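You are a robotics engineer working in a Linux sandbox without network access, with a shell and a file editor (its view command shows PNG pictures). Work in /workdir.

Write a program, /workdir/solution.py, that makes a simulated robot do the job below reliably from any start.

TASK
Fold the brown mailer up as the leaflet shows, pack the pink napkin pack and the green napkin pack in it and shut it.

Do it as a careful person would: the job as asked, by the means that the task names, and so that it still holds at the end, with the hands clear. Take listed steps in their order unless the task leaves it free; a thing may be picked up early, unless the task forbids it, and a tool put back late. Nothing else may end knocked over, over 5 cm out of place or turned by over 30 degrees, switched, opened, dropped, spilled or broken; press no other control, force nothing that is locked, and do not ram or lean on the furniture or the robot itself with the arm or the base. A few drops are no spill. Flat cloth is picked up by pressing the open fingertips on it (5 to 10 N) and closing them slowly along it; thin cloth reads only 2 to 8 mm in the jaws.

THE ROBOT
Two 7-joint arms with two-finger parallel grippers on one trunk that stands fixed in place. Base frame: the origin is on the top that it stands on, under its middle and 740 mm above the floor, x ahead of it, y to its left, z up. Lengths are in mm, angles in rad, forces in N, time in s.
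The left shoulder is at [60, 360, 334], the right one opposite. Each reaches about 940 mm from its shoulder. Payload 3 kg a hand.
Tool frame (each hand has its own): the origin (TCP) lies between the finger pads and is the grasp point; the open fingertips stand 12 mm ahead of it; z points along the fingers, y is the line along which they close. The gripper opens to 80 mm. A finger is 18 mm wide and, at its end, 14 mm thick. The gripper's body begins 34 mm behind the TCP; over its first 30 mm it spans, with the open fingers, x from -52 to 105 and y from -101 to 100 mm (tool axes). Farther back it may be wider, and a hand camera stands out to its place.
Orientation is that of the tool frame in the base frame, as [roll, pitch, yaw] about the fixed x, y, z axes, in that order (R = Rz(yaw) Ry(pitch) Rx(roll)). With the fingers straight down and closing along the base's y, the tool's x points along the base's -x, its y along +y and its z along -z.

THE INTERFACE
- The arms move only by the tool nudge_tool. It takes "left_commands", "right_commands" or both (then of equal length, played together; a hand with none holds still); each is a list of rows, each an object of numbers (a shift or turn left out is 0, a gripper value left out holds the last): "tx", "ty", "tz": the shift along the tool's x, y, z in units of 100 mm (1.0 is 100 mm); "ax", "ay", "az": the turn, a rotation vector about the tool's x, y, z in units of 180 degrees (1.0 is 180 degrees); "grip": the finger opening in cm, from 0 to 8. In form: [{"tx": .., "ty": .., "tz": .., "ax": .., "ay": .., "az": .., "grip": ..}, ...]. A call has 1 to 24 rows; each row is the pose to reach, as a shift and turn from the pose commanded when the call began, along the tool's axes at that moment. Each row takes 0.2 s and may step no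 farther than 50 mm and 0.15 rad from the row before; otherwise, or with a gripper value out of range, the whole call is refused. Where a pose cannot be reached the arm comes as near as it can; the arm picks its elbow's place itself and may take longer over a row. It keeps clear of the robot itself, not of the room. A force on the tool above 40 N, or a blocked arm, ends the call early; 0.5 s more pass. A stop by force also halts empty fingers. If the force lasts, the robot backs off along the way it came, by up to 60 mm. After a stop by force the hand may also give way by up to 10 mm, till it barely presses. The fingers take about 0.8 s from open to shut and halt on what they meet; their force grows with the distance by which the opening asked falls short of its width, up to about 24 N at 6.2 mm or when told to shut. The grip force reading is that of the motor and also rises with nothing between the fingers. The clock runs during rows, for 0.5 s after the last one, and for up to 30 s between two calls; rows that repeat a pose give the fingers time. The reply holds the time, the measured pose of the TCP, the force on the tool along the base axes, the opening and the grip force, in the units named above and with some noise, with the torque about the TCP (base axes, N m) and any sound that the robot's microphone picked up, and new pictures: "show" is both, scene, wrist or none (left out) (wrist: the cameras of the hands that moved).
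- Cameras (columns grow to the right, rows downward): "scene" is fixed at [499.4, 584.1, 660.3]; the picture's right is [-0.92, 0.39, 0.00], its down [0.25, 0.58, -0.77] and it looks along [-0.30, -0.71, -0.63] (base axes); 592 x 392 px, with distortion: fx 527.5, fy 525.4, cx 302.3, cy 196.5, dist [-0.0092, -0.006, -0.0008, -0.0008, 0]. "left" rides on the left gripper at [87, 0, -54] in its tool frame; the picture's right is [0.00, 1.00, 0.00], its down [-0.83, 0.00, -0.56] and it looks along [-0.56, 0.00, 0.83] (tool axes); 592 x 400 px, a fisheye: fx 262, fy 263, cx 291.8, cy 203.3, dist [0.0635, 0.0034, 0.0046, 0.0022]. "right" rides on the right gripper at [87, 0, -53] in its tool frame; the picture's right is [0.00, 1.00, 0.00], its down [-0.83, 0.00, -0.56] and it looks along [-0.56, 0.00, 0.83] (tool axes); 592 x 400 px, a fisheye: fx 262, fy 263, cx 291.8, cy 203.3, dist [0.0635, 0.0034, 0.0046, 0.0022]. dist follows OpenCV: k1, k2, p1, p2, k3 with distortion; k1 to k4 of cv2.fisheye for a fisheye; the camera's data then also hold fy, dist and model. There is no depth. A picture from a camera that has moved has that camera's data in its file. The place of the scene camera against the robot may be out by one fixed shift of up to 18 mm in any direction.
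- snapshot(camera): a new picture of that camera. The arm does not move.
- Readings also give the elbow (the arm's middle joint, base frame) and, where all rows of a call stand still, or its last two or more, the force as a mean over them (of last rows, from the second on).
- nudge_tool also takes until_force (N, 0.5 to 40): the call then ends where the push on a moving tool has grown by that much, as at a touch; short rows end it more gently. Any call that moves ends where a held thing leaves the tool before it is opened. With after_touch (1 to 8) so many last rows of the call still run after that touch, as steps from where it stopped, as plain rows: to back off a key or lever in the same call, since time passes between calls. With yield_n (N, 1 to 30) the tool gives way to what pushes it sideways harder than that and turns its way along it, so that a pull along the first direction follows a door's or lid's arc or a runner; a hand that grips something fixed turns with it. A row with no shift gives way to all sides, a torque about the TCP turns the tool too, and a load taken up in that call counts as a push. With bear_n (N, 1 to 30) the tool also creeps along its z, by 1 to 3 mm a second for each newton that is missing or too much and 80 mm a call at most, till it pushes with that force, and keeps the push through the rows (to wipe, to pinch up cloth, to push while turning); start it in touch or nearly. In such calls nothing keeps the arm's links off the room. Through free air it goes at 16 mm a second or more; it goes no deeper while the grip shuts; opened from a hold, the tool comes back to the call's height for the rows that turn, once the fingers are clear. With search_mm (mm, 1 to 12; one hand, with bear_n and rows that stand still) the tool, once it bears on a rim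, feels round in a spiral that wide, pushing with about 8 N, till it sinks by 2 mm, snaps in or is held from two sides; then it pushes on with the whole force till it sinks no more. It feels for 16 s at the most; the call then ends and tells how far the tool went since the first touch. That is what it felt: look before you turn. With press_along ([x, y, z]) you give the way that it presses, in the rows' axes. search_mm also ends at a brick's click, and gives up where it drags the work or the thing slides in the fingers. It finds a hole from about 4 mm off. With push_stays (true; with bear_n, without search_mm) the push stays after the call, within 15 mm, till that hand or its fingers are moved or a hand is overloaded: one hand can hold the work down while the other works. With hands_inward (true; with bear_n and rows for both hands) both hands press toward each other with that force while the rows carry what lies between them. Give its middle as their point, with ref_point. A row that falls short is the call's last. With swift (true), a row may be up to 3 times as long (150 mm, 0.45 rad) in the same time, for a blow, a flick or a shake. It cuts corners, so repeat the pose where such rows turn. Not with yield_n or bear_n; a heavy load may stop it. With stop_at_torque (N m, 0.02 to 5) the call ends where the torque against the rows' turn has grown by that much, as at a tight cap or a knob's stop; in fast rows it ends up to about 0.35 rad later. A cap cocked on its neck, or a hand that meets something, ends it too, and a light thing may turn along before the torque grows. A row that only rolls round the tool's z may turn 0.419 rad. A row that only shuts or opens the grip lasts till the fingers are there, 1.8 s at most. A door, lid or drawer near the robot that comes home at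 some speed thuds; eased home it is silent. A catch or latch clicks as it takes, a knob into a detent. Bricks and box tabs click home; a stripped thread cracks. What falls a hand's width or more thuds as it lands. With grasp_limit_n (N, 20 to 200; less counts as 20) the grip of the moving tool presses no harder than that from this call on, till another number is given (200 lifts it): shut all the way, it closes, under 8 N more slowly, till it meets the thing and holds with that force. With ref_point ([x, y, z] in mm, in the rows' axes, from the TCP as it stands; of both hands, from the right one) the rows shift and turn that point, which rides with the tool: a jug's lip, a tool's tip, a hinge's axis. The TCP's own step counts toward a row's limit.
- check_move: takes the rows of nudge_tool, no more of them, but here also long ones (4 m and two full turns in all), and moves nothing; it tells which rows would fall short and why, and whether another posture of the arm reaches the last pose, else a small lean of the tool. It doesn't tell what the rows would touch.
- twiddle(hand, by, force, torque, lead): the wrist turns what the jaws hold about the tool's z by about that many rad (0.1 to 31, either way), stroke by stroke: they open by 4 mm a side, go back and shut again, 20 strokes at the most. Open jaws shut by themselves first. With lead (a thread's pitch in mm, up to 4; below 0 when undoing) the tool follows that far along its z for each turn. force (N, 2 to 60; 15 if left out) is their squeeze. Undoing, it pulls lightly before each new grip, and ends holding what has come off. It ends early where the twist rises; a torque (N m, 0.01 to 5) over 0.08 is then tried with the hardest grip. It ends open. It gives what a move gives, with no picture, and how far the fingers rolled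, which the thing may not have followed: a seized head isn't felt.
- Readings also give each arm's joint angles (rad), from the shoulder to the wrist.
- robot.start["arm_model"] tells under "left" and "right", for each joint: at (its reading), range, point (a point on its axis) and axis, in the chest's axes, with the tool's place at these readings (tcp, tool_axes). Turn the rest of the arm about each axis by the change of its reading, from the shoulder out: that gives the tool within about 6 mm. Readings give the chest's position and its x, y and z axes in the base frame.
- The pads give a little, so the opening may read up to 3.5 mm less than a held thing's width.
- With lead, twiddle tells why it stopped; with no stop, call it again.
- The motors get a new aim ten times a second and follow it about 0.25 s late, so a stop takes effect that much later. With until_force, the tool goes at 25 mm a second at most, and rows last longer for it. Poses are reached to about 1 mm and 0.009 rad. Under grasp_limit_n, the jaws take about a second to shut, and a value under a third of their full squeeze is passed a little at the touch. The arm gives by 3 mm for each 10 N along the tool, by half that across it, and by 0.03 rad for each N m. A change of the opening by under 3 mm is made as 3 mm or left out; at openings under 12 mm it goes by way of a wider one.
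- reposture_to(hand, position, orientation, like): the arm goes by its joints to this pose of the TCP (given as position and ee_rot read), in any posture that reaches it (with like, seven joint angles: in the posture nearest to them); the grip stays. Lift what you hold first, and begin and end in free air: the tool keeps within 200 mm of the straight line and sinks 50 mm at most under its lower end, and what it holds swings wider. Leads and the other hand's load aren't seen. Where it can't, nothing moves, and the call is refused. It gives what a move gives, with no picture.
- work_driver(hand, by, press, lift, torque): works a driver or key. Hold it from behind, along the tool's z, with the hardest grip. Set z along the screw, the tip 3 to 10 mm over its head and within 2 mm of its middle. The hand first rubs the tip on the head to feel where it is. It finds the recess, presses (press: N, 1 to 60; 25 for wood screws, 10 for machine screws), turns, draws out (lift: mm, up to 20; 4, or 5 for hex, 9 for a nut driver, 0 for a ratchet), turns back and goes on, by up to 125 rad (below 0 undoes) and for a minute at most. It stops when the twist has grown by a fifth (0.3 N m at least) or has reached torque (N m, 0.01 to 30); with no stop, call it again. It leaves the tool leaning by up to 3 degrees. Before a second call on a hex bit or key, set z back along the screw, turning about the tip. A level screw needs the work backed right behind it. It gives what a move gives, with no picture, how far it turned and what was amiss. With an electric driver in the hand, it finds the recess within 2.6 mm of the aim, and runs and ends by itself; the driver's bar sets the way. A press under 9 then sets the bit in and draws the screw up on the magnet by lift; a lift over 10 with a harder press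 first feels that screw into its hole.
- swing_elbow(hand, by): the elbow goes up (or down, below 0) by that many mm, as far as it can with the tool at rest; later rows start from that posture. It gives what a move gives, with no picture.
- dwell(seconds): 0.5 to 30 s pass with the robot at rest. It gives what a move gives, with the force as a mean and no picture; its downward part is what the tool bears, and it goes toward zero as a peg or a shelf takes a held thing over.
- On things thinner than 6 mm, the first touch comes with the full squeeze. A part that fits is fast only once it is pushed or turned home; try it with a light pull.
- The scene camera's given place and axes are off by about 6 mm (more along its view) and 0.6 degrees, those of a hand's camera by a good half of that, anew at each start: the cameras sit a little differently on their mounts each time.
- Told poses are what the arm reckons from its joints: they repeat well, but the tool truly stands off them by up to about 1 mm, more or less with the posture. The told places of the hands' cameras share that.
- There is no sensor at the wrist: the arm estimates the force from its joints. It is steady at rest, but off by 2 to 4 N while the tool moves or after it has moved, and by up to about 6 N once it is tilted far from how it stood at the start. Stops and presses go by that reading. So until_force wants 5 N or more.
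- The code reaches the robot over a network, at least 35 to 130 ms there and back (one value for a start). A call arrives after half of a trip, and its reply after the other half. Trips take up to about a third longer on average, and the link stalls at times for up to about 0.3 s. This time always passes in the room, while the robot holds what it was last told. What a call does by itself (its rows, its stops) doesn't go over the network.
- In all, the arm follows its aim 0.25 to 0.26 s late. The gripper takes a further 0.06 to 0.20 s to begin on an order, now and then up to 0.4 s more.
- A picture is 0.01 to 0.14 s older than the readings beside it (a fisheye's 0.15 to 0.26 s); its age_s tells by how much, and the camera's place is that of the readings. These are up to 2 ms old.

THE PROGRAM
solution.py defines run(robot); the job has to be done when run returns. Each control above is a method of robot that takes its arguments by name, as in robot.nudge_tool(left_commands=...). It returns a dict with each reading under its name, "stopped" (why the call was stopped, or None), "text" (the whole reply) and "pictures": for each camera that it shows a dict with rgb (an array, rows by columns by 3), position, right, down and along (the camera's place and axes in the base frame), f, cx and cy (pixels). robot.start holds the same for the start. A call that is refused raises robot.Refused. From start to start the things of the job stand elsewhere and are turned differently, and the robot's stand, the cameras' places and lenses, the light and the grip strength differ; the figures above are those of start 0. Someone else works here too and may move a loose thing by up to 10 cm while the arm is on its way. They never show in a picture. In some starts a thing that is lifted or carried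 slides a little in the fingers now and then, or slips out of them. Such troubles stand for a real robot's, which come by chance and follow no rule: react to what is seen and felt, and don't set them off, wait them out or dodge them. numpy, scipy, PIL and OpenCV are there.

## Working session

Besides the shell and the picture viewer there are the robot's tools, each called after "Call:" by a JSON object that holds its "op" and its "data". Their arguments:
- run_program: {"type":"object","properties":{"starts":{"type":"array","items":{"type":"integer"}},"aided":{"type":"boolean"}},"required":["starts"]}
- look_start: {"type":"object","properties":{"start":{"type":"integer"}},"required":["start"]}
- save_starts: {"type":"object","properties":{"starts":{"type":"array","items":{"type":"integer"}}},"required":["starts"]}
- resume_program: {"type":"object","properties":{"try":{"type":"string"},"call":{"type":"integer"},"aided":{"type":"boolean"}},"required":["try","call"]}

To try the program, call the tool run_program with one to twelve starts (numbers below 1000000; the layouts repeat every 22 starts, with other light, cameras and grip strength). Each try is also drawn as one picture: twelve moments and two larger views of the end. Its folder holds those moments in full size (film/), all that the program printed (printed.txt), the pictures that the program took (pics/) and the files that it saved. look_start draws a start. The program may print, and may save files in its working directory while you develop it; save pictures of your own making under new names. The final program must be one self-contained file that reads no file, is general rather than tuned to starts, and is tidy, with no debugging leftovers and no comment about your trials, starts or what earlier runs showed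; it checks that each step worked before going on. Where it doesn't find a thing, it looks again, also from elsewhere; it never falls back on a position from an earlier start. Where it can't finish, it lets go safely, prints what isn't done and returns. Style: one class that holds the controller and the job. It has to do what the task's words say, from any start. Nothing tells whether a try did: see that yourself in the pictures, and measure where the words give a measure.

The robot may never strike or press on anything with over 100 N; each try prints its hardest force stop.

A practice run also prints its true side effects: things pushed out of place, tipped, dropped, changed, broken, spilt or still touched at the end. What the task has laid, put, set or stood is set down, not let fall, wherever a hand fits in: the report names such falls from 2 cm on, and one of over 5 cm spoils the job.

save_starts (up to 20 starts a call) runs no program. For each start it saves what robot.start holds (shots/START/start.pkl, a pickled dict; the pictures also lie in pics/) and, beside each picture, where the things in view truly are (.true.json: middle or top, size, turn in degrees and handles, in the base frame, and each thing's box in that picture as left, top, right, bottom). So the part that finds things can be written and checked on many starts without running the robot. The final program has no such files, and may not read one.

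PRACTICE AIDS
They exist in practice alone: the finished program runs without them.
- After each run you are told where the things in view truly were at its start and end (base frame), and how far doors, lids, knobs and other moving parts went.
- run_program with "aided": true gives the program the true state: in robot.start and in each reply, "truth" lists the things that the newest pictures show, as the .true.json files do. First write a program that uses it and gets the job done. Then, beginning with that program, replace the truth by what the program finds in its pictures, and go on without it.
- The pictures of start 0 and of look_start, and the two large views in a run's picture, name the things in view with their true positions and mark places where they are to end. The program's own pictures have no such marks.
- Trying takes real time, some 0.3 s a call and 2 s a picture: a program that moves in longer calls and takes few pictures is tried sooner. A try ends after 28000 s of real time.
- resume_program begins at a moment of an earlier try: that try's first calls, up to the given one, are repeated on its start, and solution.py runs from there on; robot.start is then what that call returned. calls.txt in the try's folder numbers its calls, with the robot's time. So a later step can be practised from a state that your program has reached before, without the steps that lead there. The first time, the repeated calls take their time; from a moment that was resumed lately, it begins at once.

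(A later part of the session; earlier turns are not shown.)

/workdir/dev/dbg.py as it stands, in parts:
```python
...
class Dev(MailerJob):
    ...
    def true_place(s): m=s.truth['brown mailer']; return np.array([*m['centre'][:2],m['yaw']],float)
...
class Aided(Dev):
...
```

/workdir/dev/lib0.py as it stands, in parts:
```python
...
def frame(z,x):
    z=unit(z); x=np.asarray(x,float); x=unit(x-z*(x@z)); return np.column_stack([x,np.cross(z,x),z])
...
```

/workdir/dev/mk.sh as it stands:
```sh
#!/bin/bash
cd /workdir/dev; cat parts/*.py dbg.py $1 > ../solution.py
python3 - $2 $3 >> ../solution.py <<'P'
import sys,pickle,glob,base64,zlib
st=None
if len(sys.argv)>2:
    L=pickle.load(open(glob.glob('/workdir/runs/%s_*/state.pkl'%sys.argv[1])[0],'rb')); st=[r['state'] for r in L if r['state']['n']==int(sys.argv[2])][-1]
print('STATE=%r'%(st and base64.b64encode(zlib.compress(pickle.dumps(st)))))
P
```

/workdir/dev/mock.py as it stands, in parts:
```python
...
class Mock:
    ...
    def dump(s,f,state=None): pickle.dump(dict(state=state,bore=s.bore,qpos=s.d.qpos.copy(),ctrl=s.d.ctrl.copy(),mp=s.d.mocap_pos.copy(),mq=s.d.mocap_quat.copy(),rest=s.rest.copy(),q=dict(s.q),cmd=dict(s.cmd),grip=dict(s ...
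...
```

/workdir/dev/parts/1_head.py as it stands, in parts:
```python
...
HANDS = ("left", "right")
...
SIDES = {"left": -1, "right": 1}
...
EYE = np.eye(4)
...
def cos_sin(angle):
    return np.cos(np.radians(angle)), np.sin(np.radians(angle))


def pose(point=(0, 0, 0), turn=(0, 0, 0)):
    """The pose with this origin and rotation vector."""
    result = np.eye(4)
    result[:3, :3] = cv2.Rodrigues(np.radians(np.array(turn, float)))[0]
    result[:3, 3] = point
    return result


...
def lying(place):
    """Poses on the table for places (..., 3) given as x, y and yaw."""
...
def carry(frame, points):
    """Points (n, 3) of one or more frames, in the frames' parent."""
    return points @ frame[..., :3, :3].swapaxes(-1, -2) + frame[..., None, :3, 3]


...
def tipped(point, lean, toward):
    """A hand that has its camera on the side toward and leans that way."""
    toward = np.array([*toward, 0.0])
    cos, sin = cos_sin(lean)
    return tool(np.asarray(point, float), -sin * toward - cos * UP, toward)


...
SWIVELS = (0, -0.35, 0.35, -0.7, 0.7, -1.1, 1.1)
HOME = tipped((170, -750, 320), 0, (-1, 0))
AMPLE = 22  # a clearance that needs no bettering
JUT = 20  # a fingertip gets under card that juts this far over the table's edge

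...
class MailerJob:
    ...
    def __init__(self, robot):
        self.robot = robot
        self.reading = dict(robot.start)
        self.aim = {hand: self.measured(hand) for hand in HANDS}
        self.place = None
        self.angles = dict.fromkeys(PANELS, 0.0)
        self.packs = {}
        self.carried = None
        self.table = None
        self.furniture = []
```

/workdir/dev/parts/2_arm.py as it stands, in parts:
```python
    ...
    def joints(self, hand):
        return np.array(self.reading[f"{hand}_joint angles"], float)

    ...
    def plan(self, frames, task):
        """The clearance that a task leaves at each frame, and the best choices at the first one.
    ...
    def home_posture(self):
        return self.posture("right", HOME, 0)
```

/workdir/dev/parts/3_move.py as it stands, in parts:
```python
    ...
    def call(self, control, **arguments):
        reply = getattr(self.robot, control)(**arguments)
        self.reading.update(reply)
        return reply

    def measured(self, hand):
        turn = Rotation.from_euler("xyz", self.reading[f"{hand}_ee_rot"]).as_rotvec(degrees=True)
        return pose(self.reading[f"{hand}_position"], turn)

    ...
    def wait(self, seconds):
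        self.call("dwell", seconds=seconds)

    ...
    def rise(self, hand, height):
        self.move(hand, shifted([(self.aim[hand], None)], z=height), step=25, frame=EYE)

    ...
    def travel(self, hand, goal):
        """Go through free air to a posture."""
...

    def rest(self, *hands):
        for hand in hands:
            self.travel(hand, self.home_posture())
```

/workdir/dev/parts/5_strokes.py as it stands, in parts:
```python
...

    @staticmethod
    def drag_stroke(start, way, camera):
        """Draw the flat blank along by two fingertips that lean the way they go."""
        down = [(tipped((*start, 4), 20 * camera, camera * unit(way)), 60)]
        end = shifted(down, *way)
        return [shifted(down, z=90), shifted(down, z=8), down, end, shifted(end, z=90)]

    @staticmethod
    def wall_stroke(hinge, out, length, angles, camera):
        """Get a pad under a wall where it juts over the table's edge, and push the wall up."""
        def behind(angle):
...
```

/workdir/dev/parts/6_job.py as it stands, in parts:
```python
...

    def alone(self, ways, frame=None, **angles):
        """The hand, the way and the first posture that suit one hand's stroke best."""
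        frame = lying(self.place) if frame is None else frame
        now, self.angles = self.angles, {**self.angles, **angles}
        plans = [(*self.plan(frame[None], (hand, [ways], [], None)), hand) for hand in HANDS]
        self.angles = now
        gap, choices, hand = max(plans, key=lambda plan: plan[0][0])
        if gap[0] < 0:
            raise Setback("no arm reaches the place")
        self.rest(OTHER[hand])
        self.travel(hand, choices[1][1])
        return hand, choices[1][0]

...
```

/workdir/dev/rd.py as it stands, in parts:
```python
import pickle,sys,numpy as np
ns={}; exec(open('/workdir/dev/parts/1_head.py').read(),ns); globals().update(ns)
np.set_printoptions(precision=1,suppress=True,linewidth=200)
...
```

View /workdir/v/a.png

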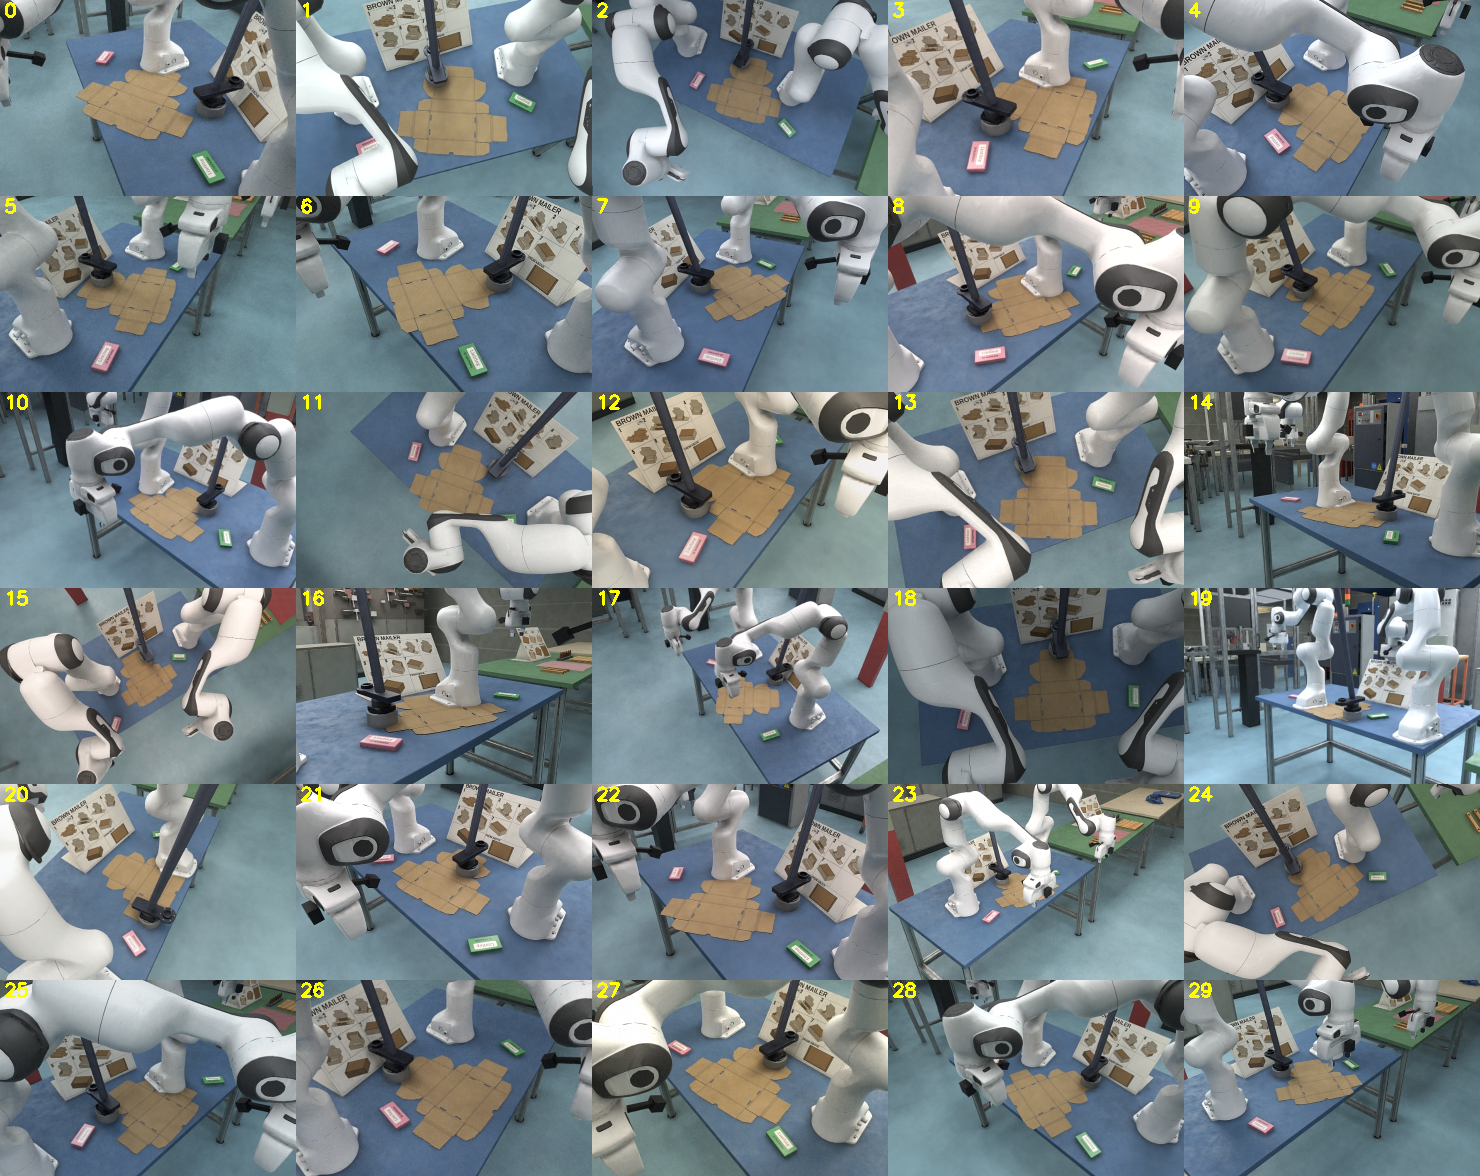

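View /workdir/v/b.png

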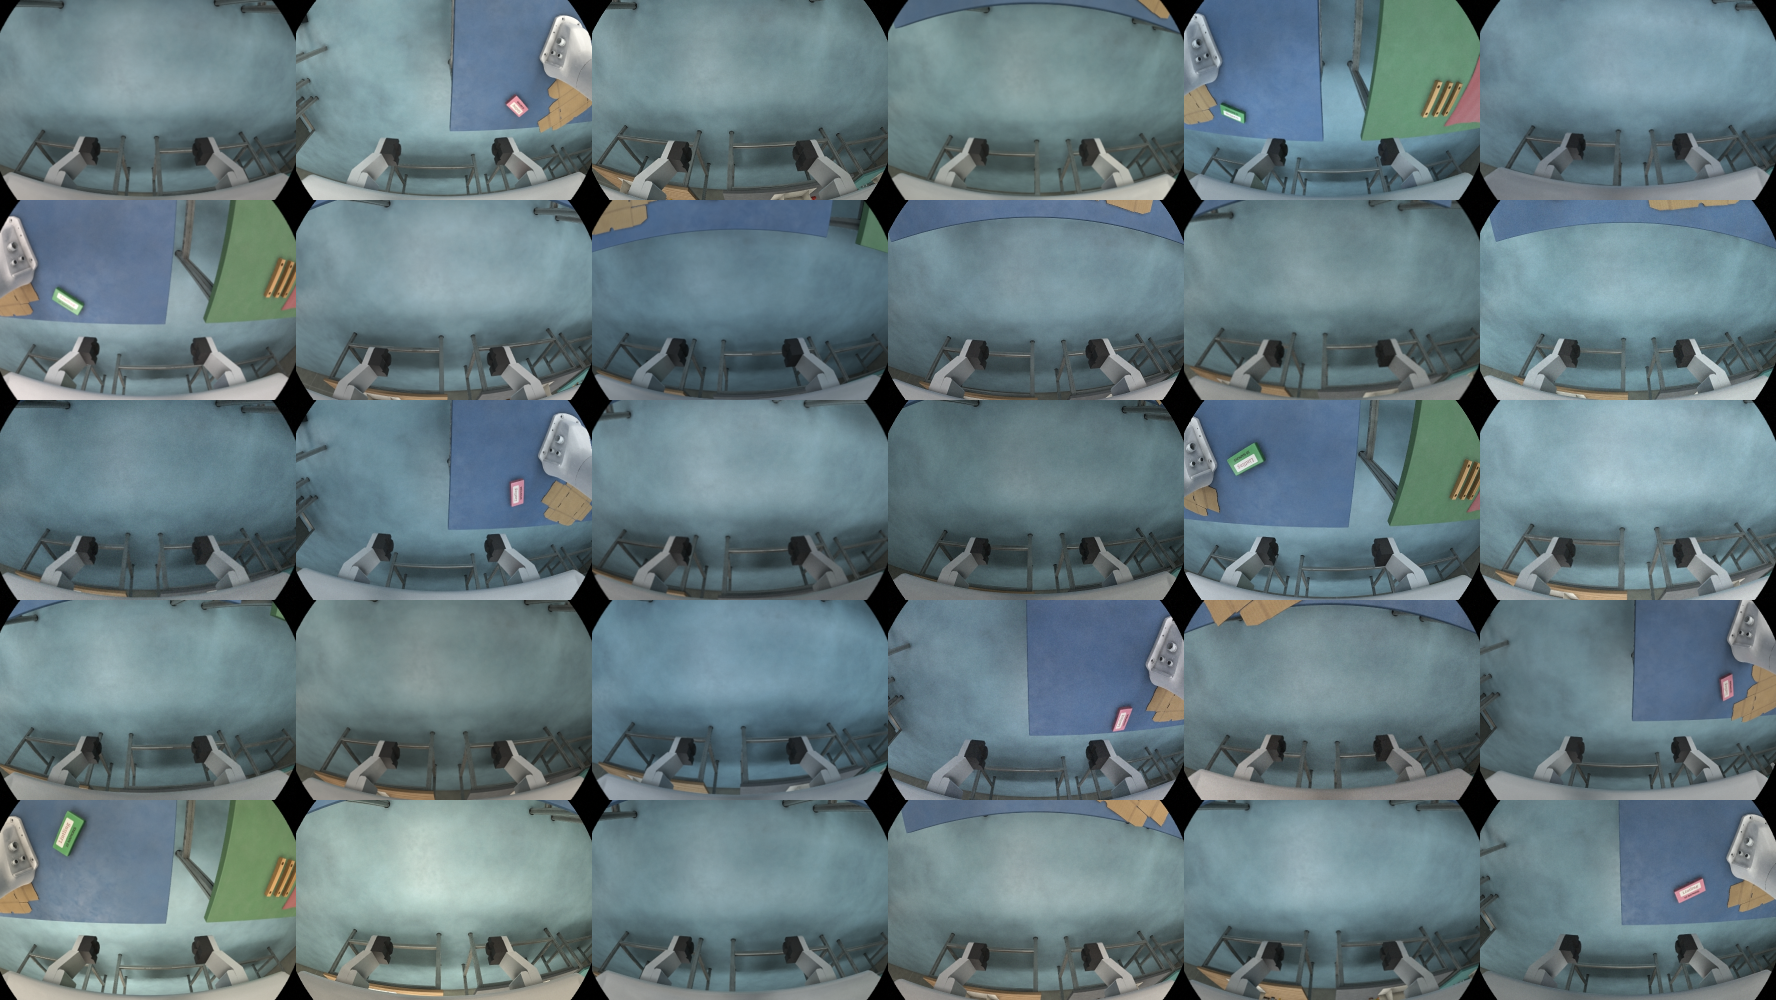

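```bash
cd /workdir/dev; python3 - <<'E'
import re
p='parts/1_head.py'; s=open(p).read()
s=s.replace('''HOME = tipped((170, -750, 320), 0, (-1, 0))
''','''HOME = tipped((170, -750, 330), 0, (-1, 0))
LENS = np.array([87.0, 0.0, -54.0])  # a hand's camera, in the tool's frame
''')
s=s.replace('''        self.table = None
        self.furniture = []
''','''        self.mounts = dict.fromkeys(HANDS, EYE)
        # Until it has been surveyed, the table counts as endless and as covered with tall things.
        self.table = np.array([(1.0, 0.0, 9999.0)])
        self.furniture = [(EYE, (-999, -999, 0), (999, 999, TALLEST))]
''')
s=s.replace('''JUT = 20 ''','''TALLEST = 270  # nothing on the table is taller
JUT = 20 ''')
open(p,'w').write(s)
p='parts/5_strokes.py'; s=open(p).read()
s=s.replace('''    @staticmethod
    def drag_stroke(''','''    @staticmethod
    def view_stroke(target, bearing, tilt, away):
        """Look at a point from so far away, from that bearing and so far off the vertical."""
        toward, (cos, sin) = cos_sin(bearing), cos_sin(tilt)
        aim = tipped((0, 0, 0), tilt - 26, toward)
        lens = np.array([*(target + away * sin * np.array(toward)), away * cos])
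        return [[(pose(lens - carry(aim, LENS[None])[0]) @ aim, 80)]]

    @staticmethod
    def drag_stroke(''')
open(p,'w').write(s)
p='parts/6_job.py'; s=open(p).read()
s=s.replace('''    def alone(self, ways, frame=None, **angles):''','''    def alone(self, ways, frame=None, hands=HANDS, **angles):''')
s=s.replace('''        plans = [(*self.plan(frame[None], (hand, [ways], [], None)), hand) for hand in HANDS]
        self.angles = now
        gap, choices, hand = max(plans, key=lambda plan: plan[0][0])
''','''        plans = [(*self.plan(frame[None], (hand, [ways], [], None)), hand) for hand in hands]
        self.angles = now
        gap, choices, hand = max(plans, key=lambda plan: plan[0][0] - 5 * self.resting(plan[2]))
''')
open(p,'w').write(s)
p='parts/3_move.py'; s=open(p).read()
s=s.replace('''    def rest(self, *hands):
        for hand in hands:
            self.travel(hand, self.home_posture())
''','''    def resting(self, hand):
        return np.abs(self.joints(hand) - self.home_posture()).max() < 0.25

    def rest(self, *hands):
        for hand in hands:
            if not self.resting(hand):
                self.travel(hand, self.home_posture())
''')
open(p,'w').write(s)
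E
grep -n "card_boxes_near" parts/*.py; sed -n 80,275p mock.py
```

```text
parts/2_arm.py:167:            card = self.card_boxes_near(frames[:, None, min(index, frames.shape[1] - 1)])
parts/2_arm.py:174:    def card_boxes_near(self, frame):
    def __init__(s,start,par=None,pose=None,edge=None,warn=12):
        s.lay=start%22; s.par={**PAR,**(par or {})}; s.m=m=mujoco.MjModel.from_xml_string(build(s.par)); s.d=d=mujoco.MjData(m); s.warn=warn
        a=m.joint('base').dofadr[0]; m.dof_damping[a:a+6]=[2,2,2,.02,.02,.02]; mujoco.mj_setConst(m,d)
        st=pickle.load(open(f'/workdir/shots/{start}/start.pkl','rb'))
        T={t['name']:t for k in (start%22,start%22+22) for t in json.load(open(f'/workdir/shots/{k}/pics/000_scene.true.json'))['things']}
        for n,k in (('base','brown mailer'),('pink','pink napkin pack'),('green','green napkin pack')):
            c,y=list(T[k]['centre']),T[k]['yaw']
            if n=='base':
                c[2]=1.5
                if pose is not None: c[:2],y=pose[:2],pose[2]
            d.joint(n).qpos=[*np.array(c)/1000,*quat(Rot.from_euler('z',y,degrees=True).as_matrix())]
        d.mocap_pos[m.body('table').mocapid[0]]=[((edge or EDGE[start%22])-380)/1000,0,-.015]
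        s.q={};s.cmd={};s.grip={}
        for h in ('left','right'):
            s.q[h]=np.array(st[h+'_joint angles']); F=fk(h,s.q[h])[8]; s.cmd[h]=(F[:3,3],F[:3,:3]); s.grip[h]=80
            d.joint(h).qpos=[*F[:3,3]/1000,*quat(F[:3,:3])]; s.aim(h,*s.cmd[h])
            for k in (1,-1): d.joint(f'{h}_f{k}').qpos=.04; d.actuator(f'{h}_f{k}').ctrl=.04
            s.links(h)
        s.names=[n for n in PAN if n!='base']; s.adr=np.array([m.joint(n).qposadr[0] for n in s.names]); s.vadr=np.array([m.joint(n).dofadr[0] for n in s.names])
        s.rest=np.zeros(len(s.names))
        gid=lambda p:[i for i in range(m.ngeom) if m.geom(i).name.startswith(p)]
        arm={h:[i for i in gid(h+'_') ] for h in ('left','right')}; nm=lambda i:m.geom(i).name
        s.pairs=[(a,b) for a in arm['left'] for b in arm['right'] if not('_l0' in nm(a) and '_l0' in nm(b))]
        card=[m.geom(n).id for n in PAN]
        for h in arm:
            for a in arm[h]:
                n=nm(a)[len(h):]
                if n[:3] in('_l0','_l1','_l2'): continue
                s.pairs+=[(a,b) for b in gid('post')]
                if n[:2]!='_f': s.pairs.append((a,m.geom('table').id))
                if n[:3] not in ('_l3','_l4'): s.pairs+=[(a,b) for b in gid(h+'_l0')+gid(h+'_l1')+gid(h+'_l2')]
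                if n[:2]=='_l': s.pairs+=[(a,b) for b in card]
        s.pairs=np.array(s.pairs)
        s.bore={}; s.locked=set(); s.frames=[]; s.log={}; s.touch={}; s.low={}; s.ncall=0; s.faces={}
        mujoco.mj_forward(m,d); s.start={**s.reply(None),'pictures':st['pictures'],'arm_model':st['arm_model']}
    def load(s,run,t):
        import glob
        st={};T={}
        for r in pickle.load(open(glob.glob(f'/workdir/runs/{run}*')[0]+'/log.pkl','rb')):
            if r.get('time_s',0)<=t+.01: st.update(r); T.update({x['name']:x for x in r.get('truth',[])})
        d=s.d
        for n,k in (('base','brown mailer'),('pink','pink napkin pack'),('green','green napkin pack')):
            if k in T: d.joint(n).qpos=[*np.array(T[k]['centre'][:2])/1000,.0015 if n=='base' else T[k]['centre'][2]/1000,*quat(Rot.from_euler('z',T[k]['yaw'],degrees=True).as_matrix())]
        for i,n in enumerate(s.names): d.qpos[s.adr[i]]=s.rest[i]=np.radians(T.get('brown mailer '+n,{}).get('now',0))
        for h in s.q:
            s.q[h]=np.array(st[h+'_joint angles']); p=np.array(st[h+'_position']); R=Rot.from_euler('xyz',st[h+'_ee_rot']).as_matrix(); s.cmd[h]=(p,R); s.grip[h]=g=st[h+'_gripper_width']
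            d.joint(h).qpos=[*p/1000,*quat(R)]; s.aim(h,p,R); s.links(h)
            for k in (1,-1): d.joint(f'{h}_f{k}').qpos=g/2000; d.actuator(f'{h}_f{k}').ctrl=g/2000
        for h,c in st.get('cmd',{}).items(): s.cmd[h]=c; s.aim(h,*c)
        s.plastic(); mujoco.mj_forward(s.m,d); s.start={**s.start,**s.reply(None)}
    def put(s,place=None,angles={},packs={}):
        d=s.d
        for n,pl,z in [('base',place,1.5)]+[(c,v,8) for c,v in packs.items()]:
            if pl is not None: d.joint(n).qpos=[pl[0]/1000,pl[1]/1000,z/1000,*quat(Rot.from_euler('z',pl[2],degrees=True).as_matrix())]
        for n,a in angles.items():
            i=s.names.index(n.replace('tuck','tuck flap').replace('wing','lid wing')); d.qpos[s.adr[i]]=s.rest[i]=np.radians(a)
        s.plastic(); mujoco.mj_forward(s.m,d); return s.reply(None)
    def aim(s,h,p,R):
        i=s.m.body(h+'_aim').mocapid[0]; s.d.mocap_pos[i]=p/1000; mujoco.mju_mat2Quat(s.d.mocap_quat[i],np.ascontiguousarray(R).ravel())
    def links(s,h):
        for i,F in enumerate(fk(h,s.q[h])[:8]):
            k=s.m.body(f'{h}_l{i}').mocapid[0]; s.d.mocap_pos[k]=F[:3,3]/1000; mujoco.mju_mat2Quat(s.d.mocap_quat[k],np.ascontiguousarray(F[:3,:3]).ravel())
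    def force(s,h):
        b=s.d.body(h+'_hand'); i=s.m.body(h+'_aim').mocapid[0]; R=b.xmat.reshape(3,3); v=s.d.joint(h).qvel[:3]
        return R@(np.array([6700,6700,3300])*(R.T@(b.xpos-s.d.mocap_pos[i]))+np.array([280,280,200])*(R.T@v))
    def plastic(s):
        q=s.d.qpos[s.adr]; y=np.radians(s.par['yld']); w=np.maximum(y,.405*np.abs(q))
        s.rest+=(np.clip(s.rest,q-w,q+w)-s.rest)*.01/s.par['tau']
        e=s.rest-q
        if s.par['soft']: e=e*y/np.maximum(y,np.abs(s.rest)*.68)
        s.m.qpos_spring[s.adr]=q+np.clip(e,-y,y)
        if s.par.get('lock'):
            for i,n in enumerate(s.names):
                if 'wall' in n or 'ear' in n: s.m.qpos_spring[s.adr[i]]=s.rest[i]=np.pi/2; s.m.jnt_stiffness[s.m.joint(n).id]=20; s.m.dof_damping[s.vadr[i]]=1
    def clear(s):
        m,d=s.m,s.d; a,b=s.pairs.T
        near=np.linalg.norm(d.geom_xpos[a]-d.geom_xpos[b],axis=1)-m.geom_rbound[a]-m.geom_rbound[b]<s.warn/1000
        for i,j in s.pairs[near]:
            x=mujoco.mj_geomDistance(m,d,i,j,s.warn/1000+.001,None)*1000
            if x<s.warn and x!=0:
                k=m.geom(i).name+'|'+m.geom(j).name
                if k.endswith('table') and x>s.warn/3: continue
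                s.log[k]=min(s.log.get(k,99),round(x))
        f=np.zeros(6)
        for i,c in enumerate(d.contact[:d.ncon]):
            n=[m.geom(c.geom1).name,m.geom(c.geom2).name]
            if any('_' in x for x in n):
                mujoco.mj_contactForce(m,d,i,f); k='|'.join(sorted(x.replace('_f-1','_f').replace('_f1','_f') for x in n)); s.touch[k]=max(s.touch.get(k,0),round(f[0],1))
    def dump(s,f,state=None): pickle.dump(dict(state=state,bore=s.bore,qpos=s.d.qpos.copy(),ctrl=s.d.ctrl.copy(),mp=s.d.mocap_pos.copy(),mq=s.d.mocap_quat.copy(),rest=s.rest.copy(),q=dict(s.q),cmd=dict(s.cmd),grip=dict(s.grip)),open(f,'wb'))
    def restore(s,f):
        o=pickle.load(open(f,'rb')); d=s.d; d.qpos[:]=o['qpos']; d.qvel[:]=0; d.ctrl[:]=o['ctrl']; d.mocap_pos[:]=o['mp']; d.mocap_quat[:]=o['mq']; s.rest=o['rest']; s.q=o['q']; s.cmd=o['cmd']; s.grip=o['grip']; s.state=o['state']; s.bore=o['bore']
        s.plastic(); mujoco.mj_forward(s.m,d); s.start={**s.start,**s.reply(None)}
    def advance(s,A,B,T=.2,until=None,f0=None):
        n=max(1,int(round(T/.01))); W={h:logR(A[h][1].T@B[h][1]) for h in B}
        for k in range(1,n+1):
            for h in B: s.aim(h,A[h][0]+(B[h][0]-A[h][0])*k/n,A[h][1]@cv2.Rodrigues(W[h]*k/n)[0])
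            mujoco.mj_step(s.m,s.d,5); s.plastic()
            for h in B:
                F=s.force(h)
                if np.linalg.norm(F)>40 or (until and np.linalg.norm(F-f0[h])>until): return 'stopped (%s hand): force %.0f N'%(h,np.linalg.norm(F))
    def solve(s,h,p,R):
        s.q[h],e,r=ik(h,s.q[h],p,R); s.links(h)
        if e>1 or r>.01: s.log[h+' short']=max(s.log.get(h+' short',0),round(e+r*200))
        mg=np.minimum(s.q[h]-kin.LO,kin.HI-s.q[h]); j=mg.argmin()
        if mg[j]<.02: s.log[f'{h} q{j+1}']=round(s.q[h][j],2)
    def nudge_tool(s,left_commands=None,right_commands=None,show=None,until_force=None,bear_n=None,**kw):
        C={h:c for h,c in (('left',left_commands),('right',right_commands)) if c}; base={**s.cmd,**{h:v for h,v in s.bore.items() if h in C}}; [s.bore.pop(h,0) for h in C]; stop=None; f0={h:s.force(h) for h in C}
        creep=0
        n=len(next(iter(C.values()))); assert n<=24
        for i in range(n):
            B={};T=.2
            for h,c in C.items():
                r=c[i]; p,R=base[h]; B[h]=(p+R@np.array([r.get(k,0) for k in ('tx','ty','tz')])*100,R@cv2.Rodrigues(np.array([r.get(k,0) for k in ('ax','ay','az')],float)*np.pi)[0])
                dd=np.linalg.norm(B[h][0]+creep*B[h][1][:,2]-s.cmd[h][0]); w=logR(s.cmd[h][1].T@B[h][1])
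                if dd>50.01 or (np.linalg.norm(w)>.1501 and (np.linalg.norm(w[:2])>1e-3 or abs(w[2])>.419)): raise Refused('row too long')
                if until_force: T=max(T,dd/25)
                if 'grip' in r:
                    if abs(r['grip']*10-s.grip[h])>1 and dd<.01 and np.linalg.norm(w)<1e-4: T=.9
                    s.grip[h]=r['grip']*10
                    for k in (1,-1): s.d.actuator(f'{h}_f{k}').ctrl=s.grip[h]/2000-(.003 if s.grip[h]==0 else 0)
                if bear_n:
                    z=B[h][1][:,2]; creep+=np.clip((bear_n+s.force(h)@z)*.2,-3,3); B[h]=(B[h][0]+z*creep,B[h][1])
                s.solve(h,*B[h])
            stop=s.advance(s.cmd,B,T,until_force,f0); s.clear()
            if stop:
                for h in C: b=s.d.body(h+'_hand'); s.cmd[h]=(b.xpos*1000,b.xmat.reshape(3,3).copy()); s.aim(h,*s.cmd[h])
                break
            s.cmd.update(B)
        s.idle(.5)
        if bear_n: b=s.d.body(h+'_hand'); s.bore[h]=(b.xpos*1000,b.xmat.reshape(3,3).copy())
        return s.reply(stop,show)
    def idle(s,T):
        for k in range(int(T/.01)): mujoco.mj_step(s.m,s.d,5); s.plastic()
    def dwell(s,seconds): s.idle(min(seconds,8)); return s.reply(None)
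    def snapshot(s,camera): return s.reply(None)
    def reposture_to(s,hand,position,orientation,like=None):
        h=hand; p=np.array(position,float); R=Rot.from_euler('xyz',orientation).as_matrix(); q0=s.q[h]; q1,e,r=ik(h,q0 if like is None else like,p,R,200)
        s.bore.pop(h,0)
        if e>1: raise Refused('no posture')
        n=int(np.abs(q1-q0).max()/.12)+1
        for k in range(1,n+1):
            s.q[h]=q0+(q1-q0)*k/n; F=fk(h,s.q[h])[8]; B={h:(F[:3,3],F[:3,:3])}; s.links(h); s.advance(s.cmd,B); s.clear(); s.cmd.update(B)
        s.idle(.5); return s.reply(None)
    def reply(s,stop,show=None):
        d=s.d; r=dict(stopped=stop,text='',time_s=round(d.time,1),pictures={}); s.ncall+=1
        for h in s.q:
            b=d.body(h+'_hand'); r[h+'_position']=list(b.xpos*1000); r[h+'_ee_rot']=list(Rot.from_matrix(b.xmat.reshape(3,3)).as_euler('xyz'))
            r[h+'_contact_force']=list(np.round(s.force(h),1)); r[h+'_gripper_width']=round(d.joint(h+'_f1').qpos[0]*2000,1); r[h+'_joint angles']=[round(float(x),3) for x in s.q[h]]
            r[h+'_grip_force']=round(-d.actuator(h+'_f1').force[0],1); r[h+'_elbow']=list(fk(h,s.q[h])[4][:3,3])
        T=[]
        for n,k in (('base','brown mailer'),('pink','pink napkin pack'),('green','green napkin pack')):
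            R=d.body(n).xmat.reshape(3,3); T.append(dict(name=k,centre=list(np.round(d.body(n).xpos*1000,1)),yaw=round(np.degrees(np.arctan2(R[1,0],R[0,0])),1),tilt=round(np.degrees(np.arccos(min(1,R[2,2]))))))
        r['truth']=T+[dict(name='brown mailer '+n,now=round(np.degrees(d.qpos[a]),1)) for n,a in zip(s.names,s.adr)]
        if s.log: print('      !!',{k:float(v) for k,v in s.log.items()}); s.log={}
        if show: s.frames.append(s.render())
        return r
    def touched(s):
        t={k:float(v) for k,v in s.touch.items() if v>0}; s.touch={}; return t
    def render(s,views=((200,35),(-90,89.9)),size=440,span=620,arms=True):
        m,d=s.m,s.d; c=d.body('base').xpos*1000+[0,0,60]; R=d.body('base').xmat.reshape(3,3); yaw=np.arctan2(R[1,0],R[0,0]); out=[]
        for az,el in views:
            a,e=np.radians(az)+yaw,np.radians(el); w=np.array([np.cos(a)*np.cos(e),np.sin(a)*np.cos(e),np.sin(e)]); u=np.array([-np.sin(a),np.cos(a),0]); v=np.cross(u,w); B=np.array([u,v,w])
            im=np.full((size,size,3),235,np.uint8); zb=np.full((size,size),-1e9); wire=[]; Y,X=np.mgrid[:size,:size]
                n=m.geom(g).name
                if g not in s.faces:
                    V=box(*[(-x,x) for x in m.geom_size[g]]) if m.geom_type[g]==6 else m.mesh_vert[m.mesh_vertadr[m.geom_dataid[g]]:][:m.mesh_vertnum[m.geom_dataid[g]]].astype(float)
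                    H=ConvexHull(V); s.faces[g]=(V*1000,H.simplices,H.equations[:,:3])
                V,S,N=s.faces[g]; G=d.geom_xmat[g].reshape(3,3); P=(V@G.T+d.geom_xpos[g]*1000-c)@B.T*size/span+[size/2,size/2,0]; N=N@G.T@B.T
                if '_l' in n or n.startswith('post'):
                    if arms: wire.append((cv2.convexHull(P[:,:2].astype(np.int32)),(200,0,0) if 'left_' in n else (0,0,200) if 'right_' in n else (0,0,0)))
                    continue
                col=np.array((190,150,120) if n=='table' else (255,200,200) if 'left_' in n else (200,200,255) if 'right_' in n else (180,120,255) if n=='pink' else (80,200,80) if n=='green' else (60,120,200) if 'ear' in n or 'wing' in n else (120,200,230) if 'inner' in n or 'tuck' in n else (90,160,210))
                for t,nn in zip(S,N):
                    if nn[2]<1e-3: continue
                    T=P[t]; x0,y0=np.clip(T[:,:2].min(0).astype(int),0,size); x1,y1=np.clip(T[:,:2].max(0).astype(int)+2,0,size)
                    if x1<=x0 or y1<=y0: continue
                    k=np.zeros((y1-y0,x1-x0),np.uint8); cv2.fillConvexPoly(k,np.round((T[:,:2]-[x0,y0])*16).astype(np.int32),1,shift=4)
                    z=np.clip(T[0,2]-(nn[0]*(X[y0:y1,x0:x1]-T[0,0])+nn[1]*(Y[y0:y1,x0:x1]-T[0,1]))/nn[2],T[:,2].min(),T[:,2].max()); k=(k>0)&(z>zb[y0:y1,x0:x1])
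                    zb[y0:y1,x0:x1][k]=z[k]; im[y0:y1,x0:x1][k]=col*(.55+.45*abs(nn@[.4,-.5,.77]))
            for hh,col in wire: cv2.polylines(im,[hh],True,col,1)
            cv2.putText(im,'%d t%.0f'%(s.ncall,d.time),(4,14),0,.5,(0,0,0),1); out.append(im)
        return np.hstack(out)
    def film(s,f='/workdir/v/s.png',n=2):
        F=list(s.frames)
        if not F: return
        while len(F)%n: F.append(F[0]*0)
        cv2.imwrite(f,np.vstack([np.hstack(F[i:i+n]) for i in range(0,len(F),n)]))
if __name__=='__main__':
    import sys,time
    t=time.time(); r=Mock(int(sys.argv[1]),dict(lock=len(sys.argv)>2 and sys.argv[2][0] in 'LWTP')); ns={}
    if len(sys.argv)>2: r.restore('/workdir/dev/ck/%s.pkl'%sys.argv[2])
    exec(compile(open('/workdir/solution.py').read(),'/workdir/solution.py','exec'),ns)
    try: ns['run'](r)
    finally: r.frames.append(r.render()); r.film()
    print('real',time.time()-t)
```

```bash
cd /workdir/dev; cat > x7.py <<'E'
def run(robot):
    j=Aided(robot); j.VERB=0; D=[]
    def shot(tag,h):
        j.wait(.5); r=j.call('snapshot',camera=h)
        if not j.mock: D.append(dict(tag=tag,hand=h,pic=r['pictures'][h],truth=copy.deepcopy(j.truth),tool=j.measured(h),joints={k:j.joints(k) for k in HANDS}))
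    try:
        for h in HANDS:
            z=j.aim[h][2,3]
            if z<340: j.rise(h,342-z)
        j.rest(*HANDS)
        for h in HANDS: shot('home',h)
        for h in HANDS:
            j.alone([j.view_stroke((260,-150*SIDES[h]),180,6,480)],EYE,[h]); shot('wide',h)
        j.place=j.true_place(); c=carry(lying(j.place),np.array([(0,70,0)]))[0,:2]; j.place=None
        for h in HANDS[::-1]:
            for bs in ((-20,-45,-70),(20,45,70)):
                try: j.alone([j.view_stroke(c,b,14,430) for b in bs],EYE,[h]); shot('cal',h)
                except Setback as e: print(h,bs,e)
        print('t',j.reading['time_s'],j.n)
    finally:
        if not j.mock: pickle.dump(D,open('shots.pkl','wb'))
E
./mk.sh x7.py; for s in 3 19 17; do timeout -s INT 300 python3 mock.py $s 2>&1 | tail -12; done
```

```text
right (-20, -45, -70) no arm reaches the place
right (20, 45, 70) no arm reaches the place
t 33.0 22
real 10.773488283157349
right (-20, -45, -70) no arm reaches the place
right (20, 45, 70) no arm reaches the place
t 32.2 20
real 10.367398738861084
t 40.6 28
real 10.988888025283813
```

```bash
cd /workdir/dev; sed -i 's/\[0,:2\]; j.place=None/[0,:2]; j.place=None; c=np.array([max(c[0],200),.6*c[1]])/' x7.py; ./mk.sh x7.py; for s in 3 19 20 10; do timeout -s INT 300 python3 mock.py $s 2>&1 | tail -12; done
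```

```text
t 41.6 28
real 14.125168561935425
t 40.2 26
real 13.476958513259888
t 42.2 28
real 13.57115650177002
t 41.8 28
real 13.670790910720825
```

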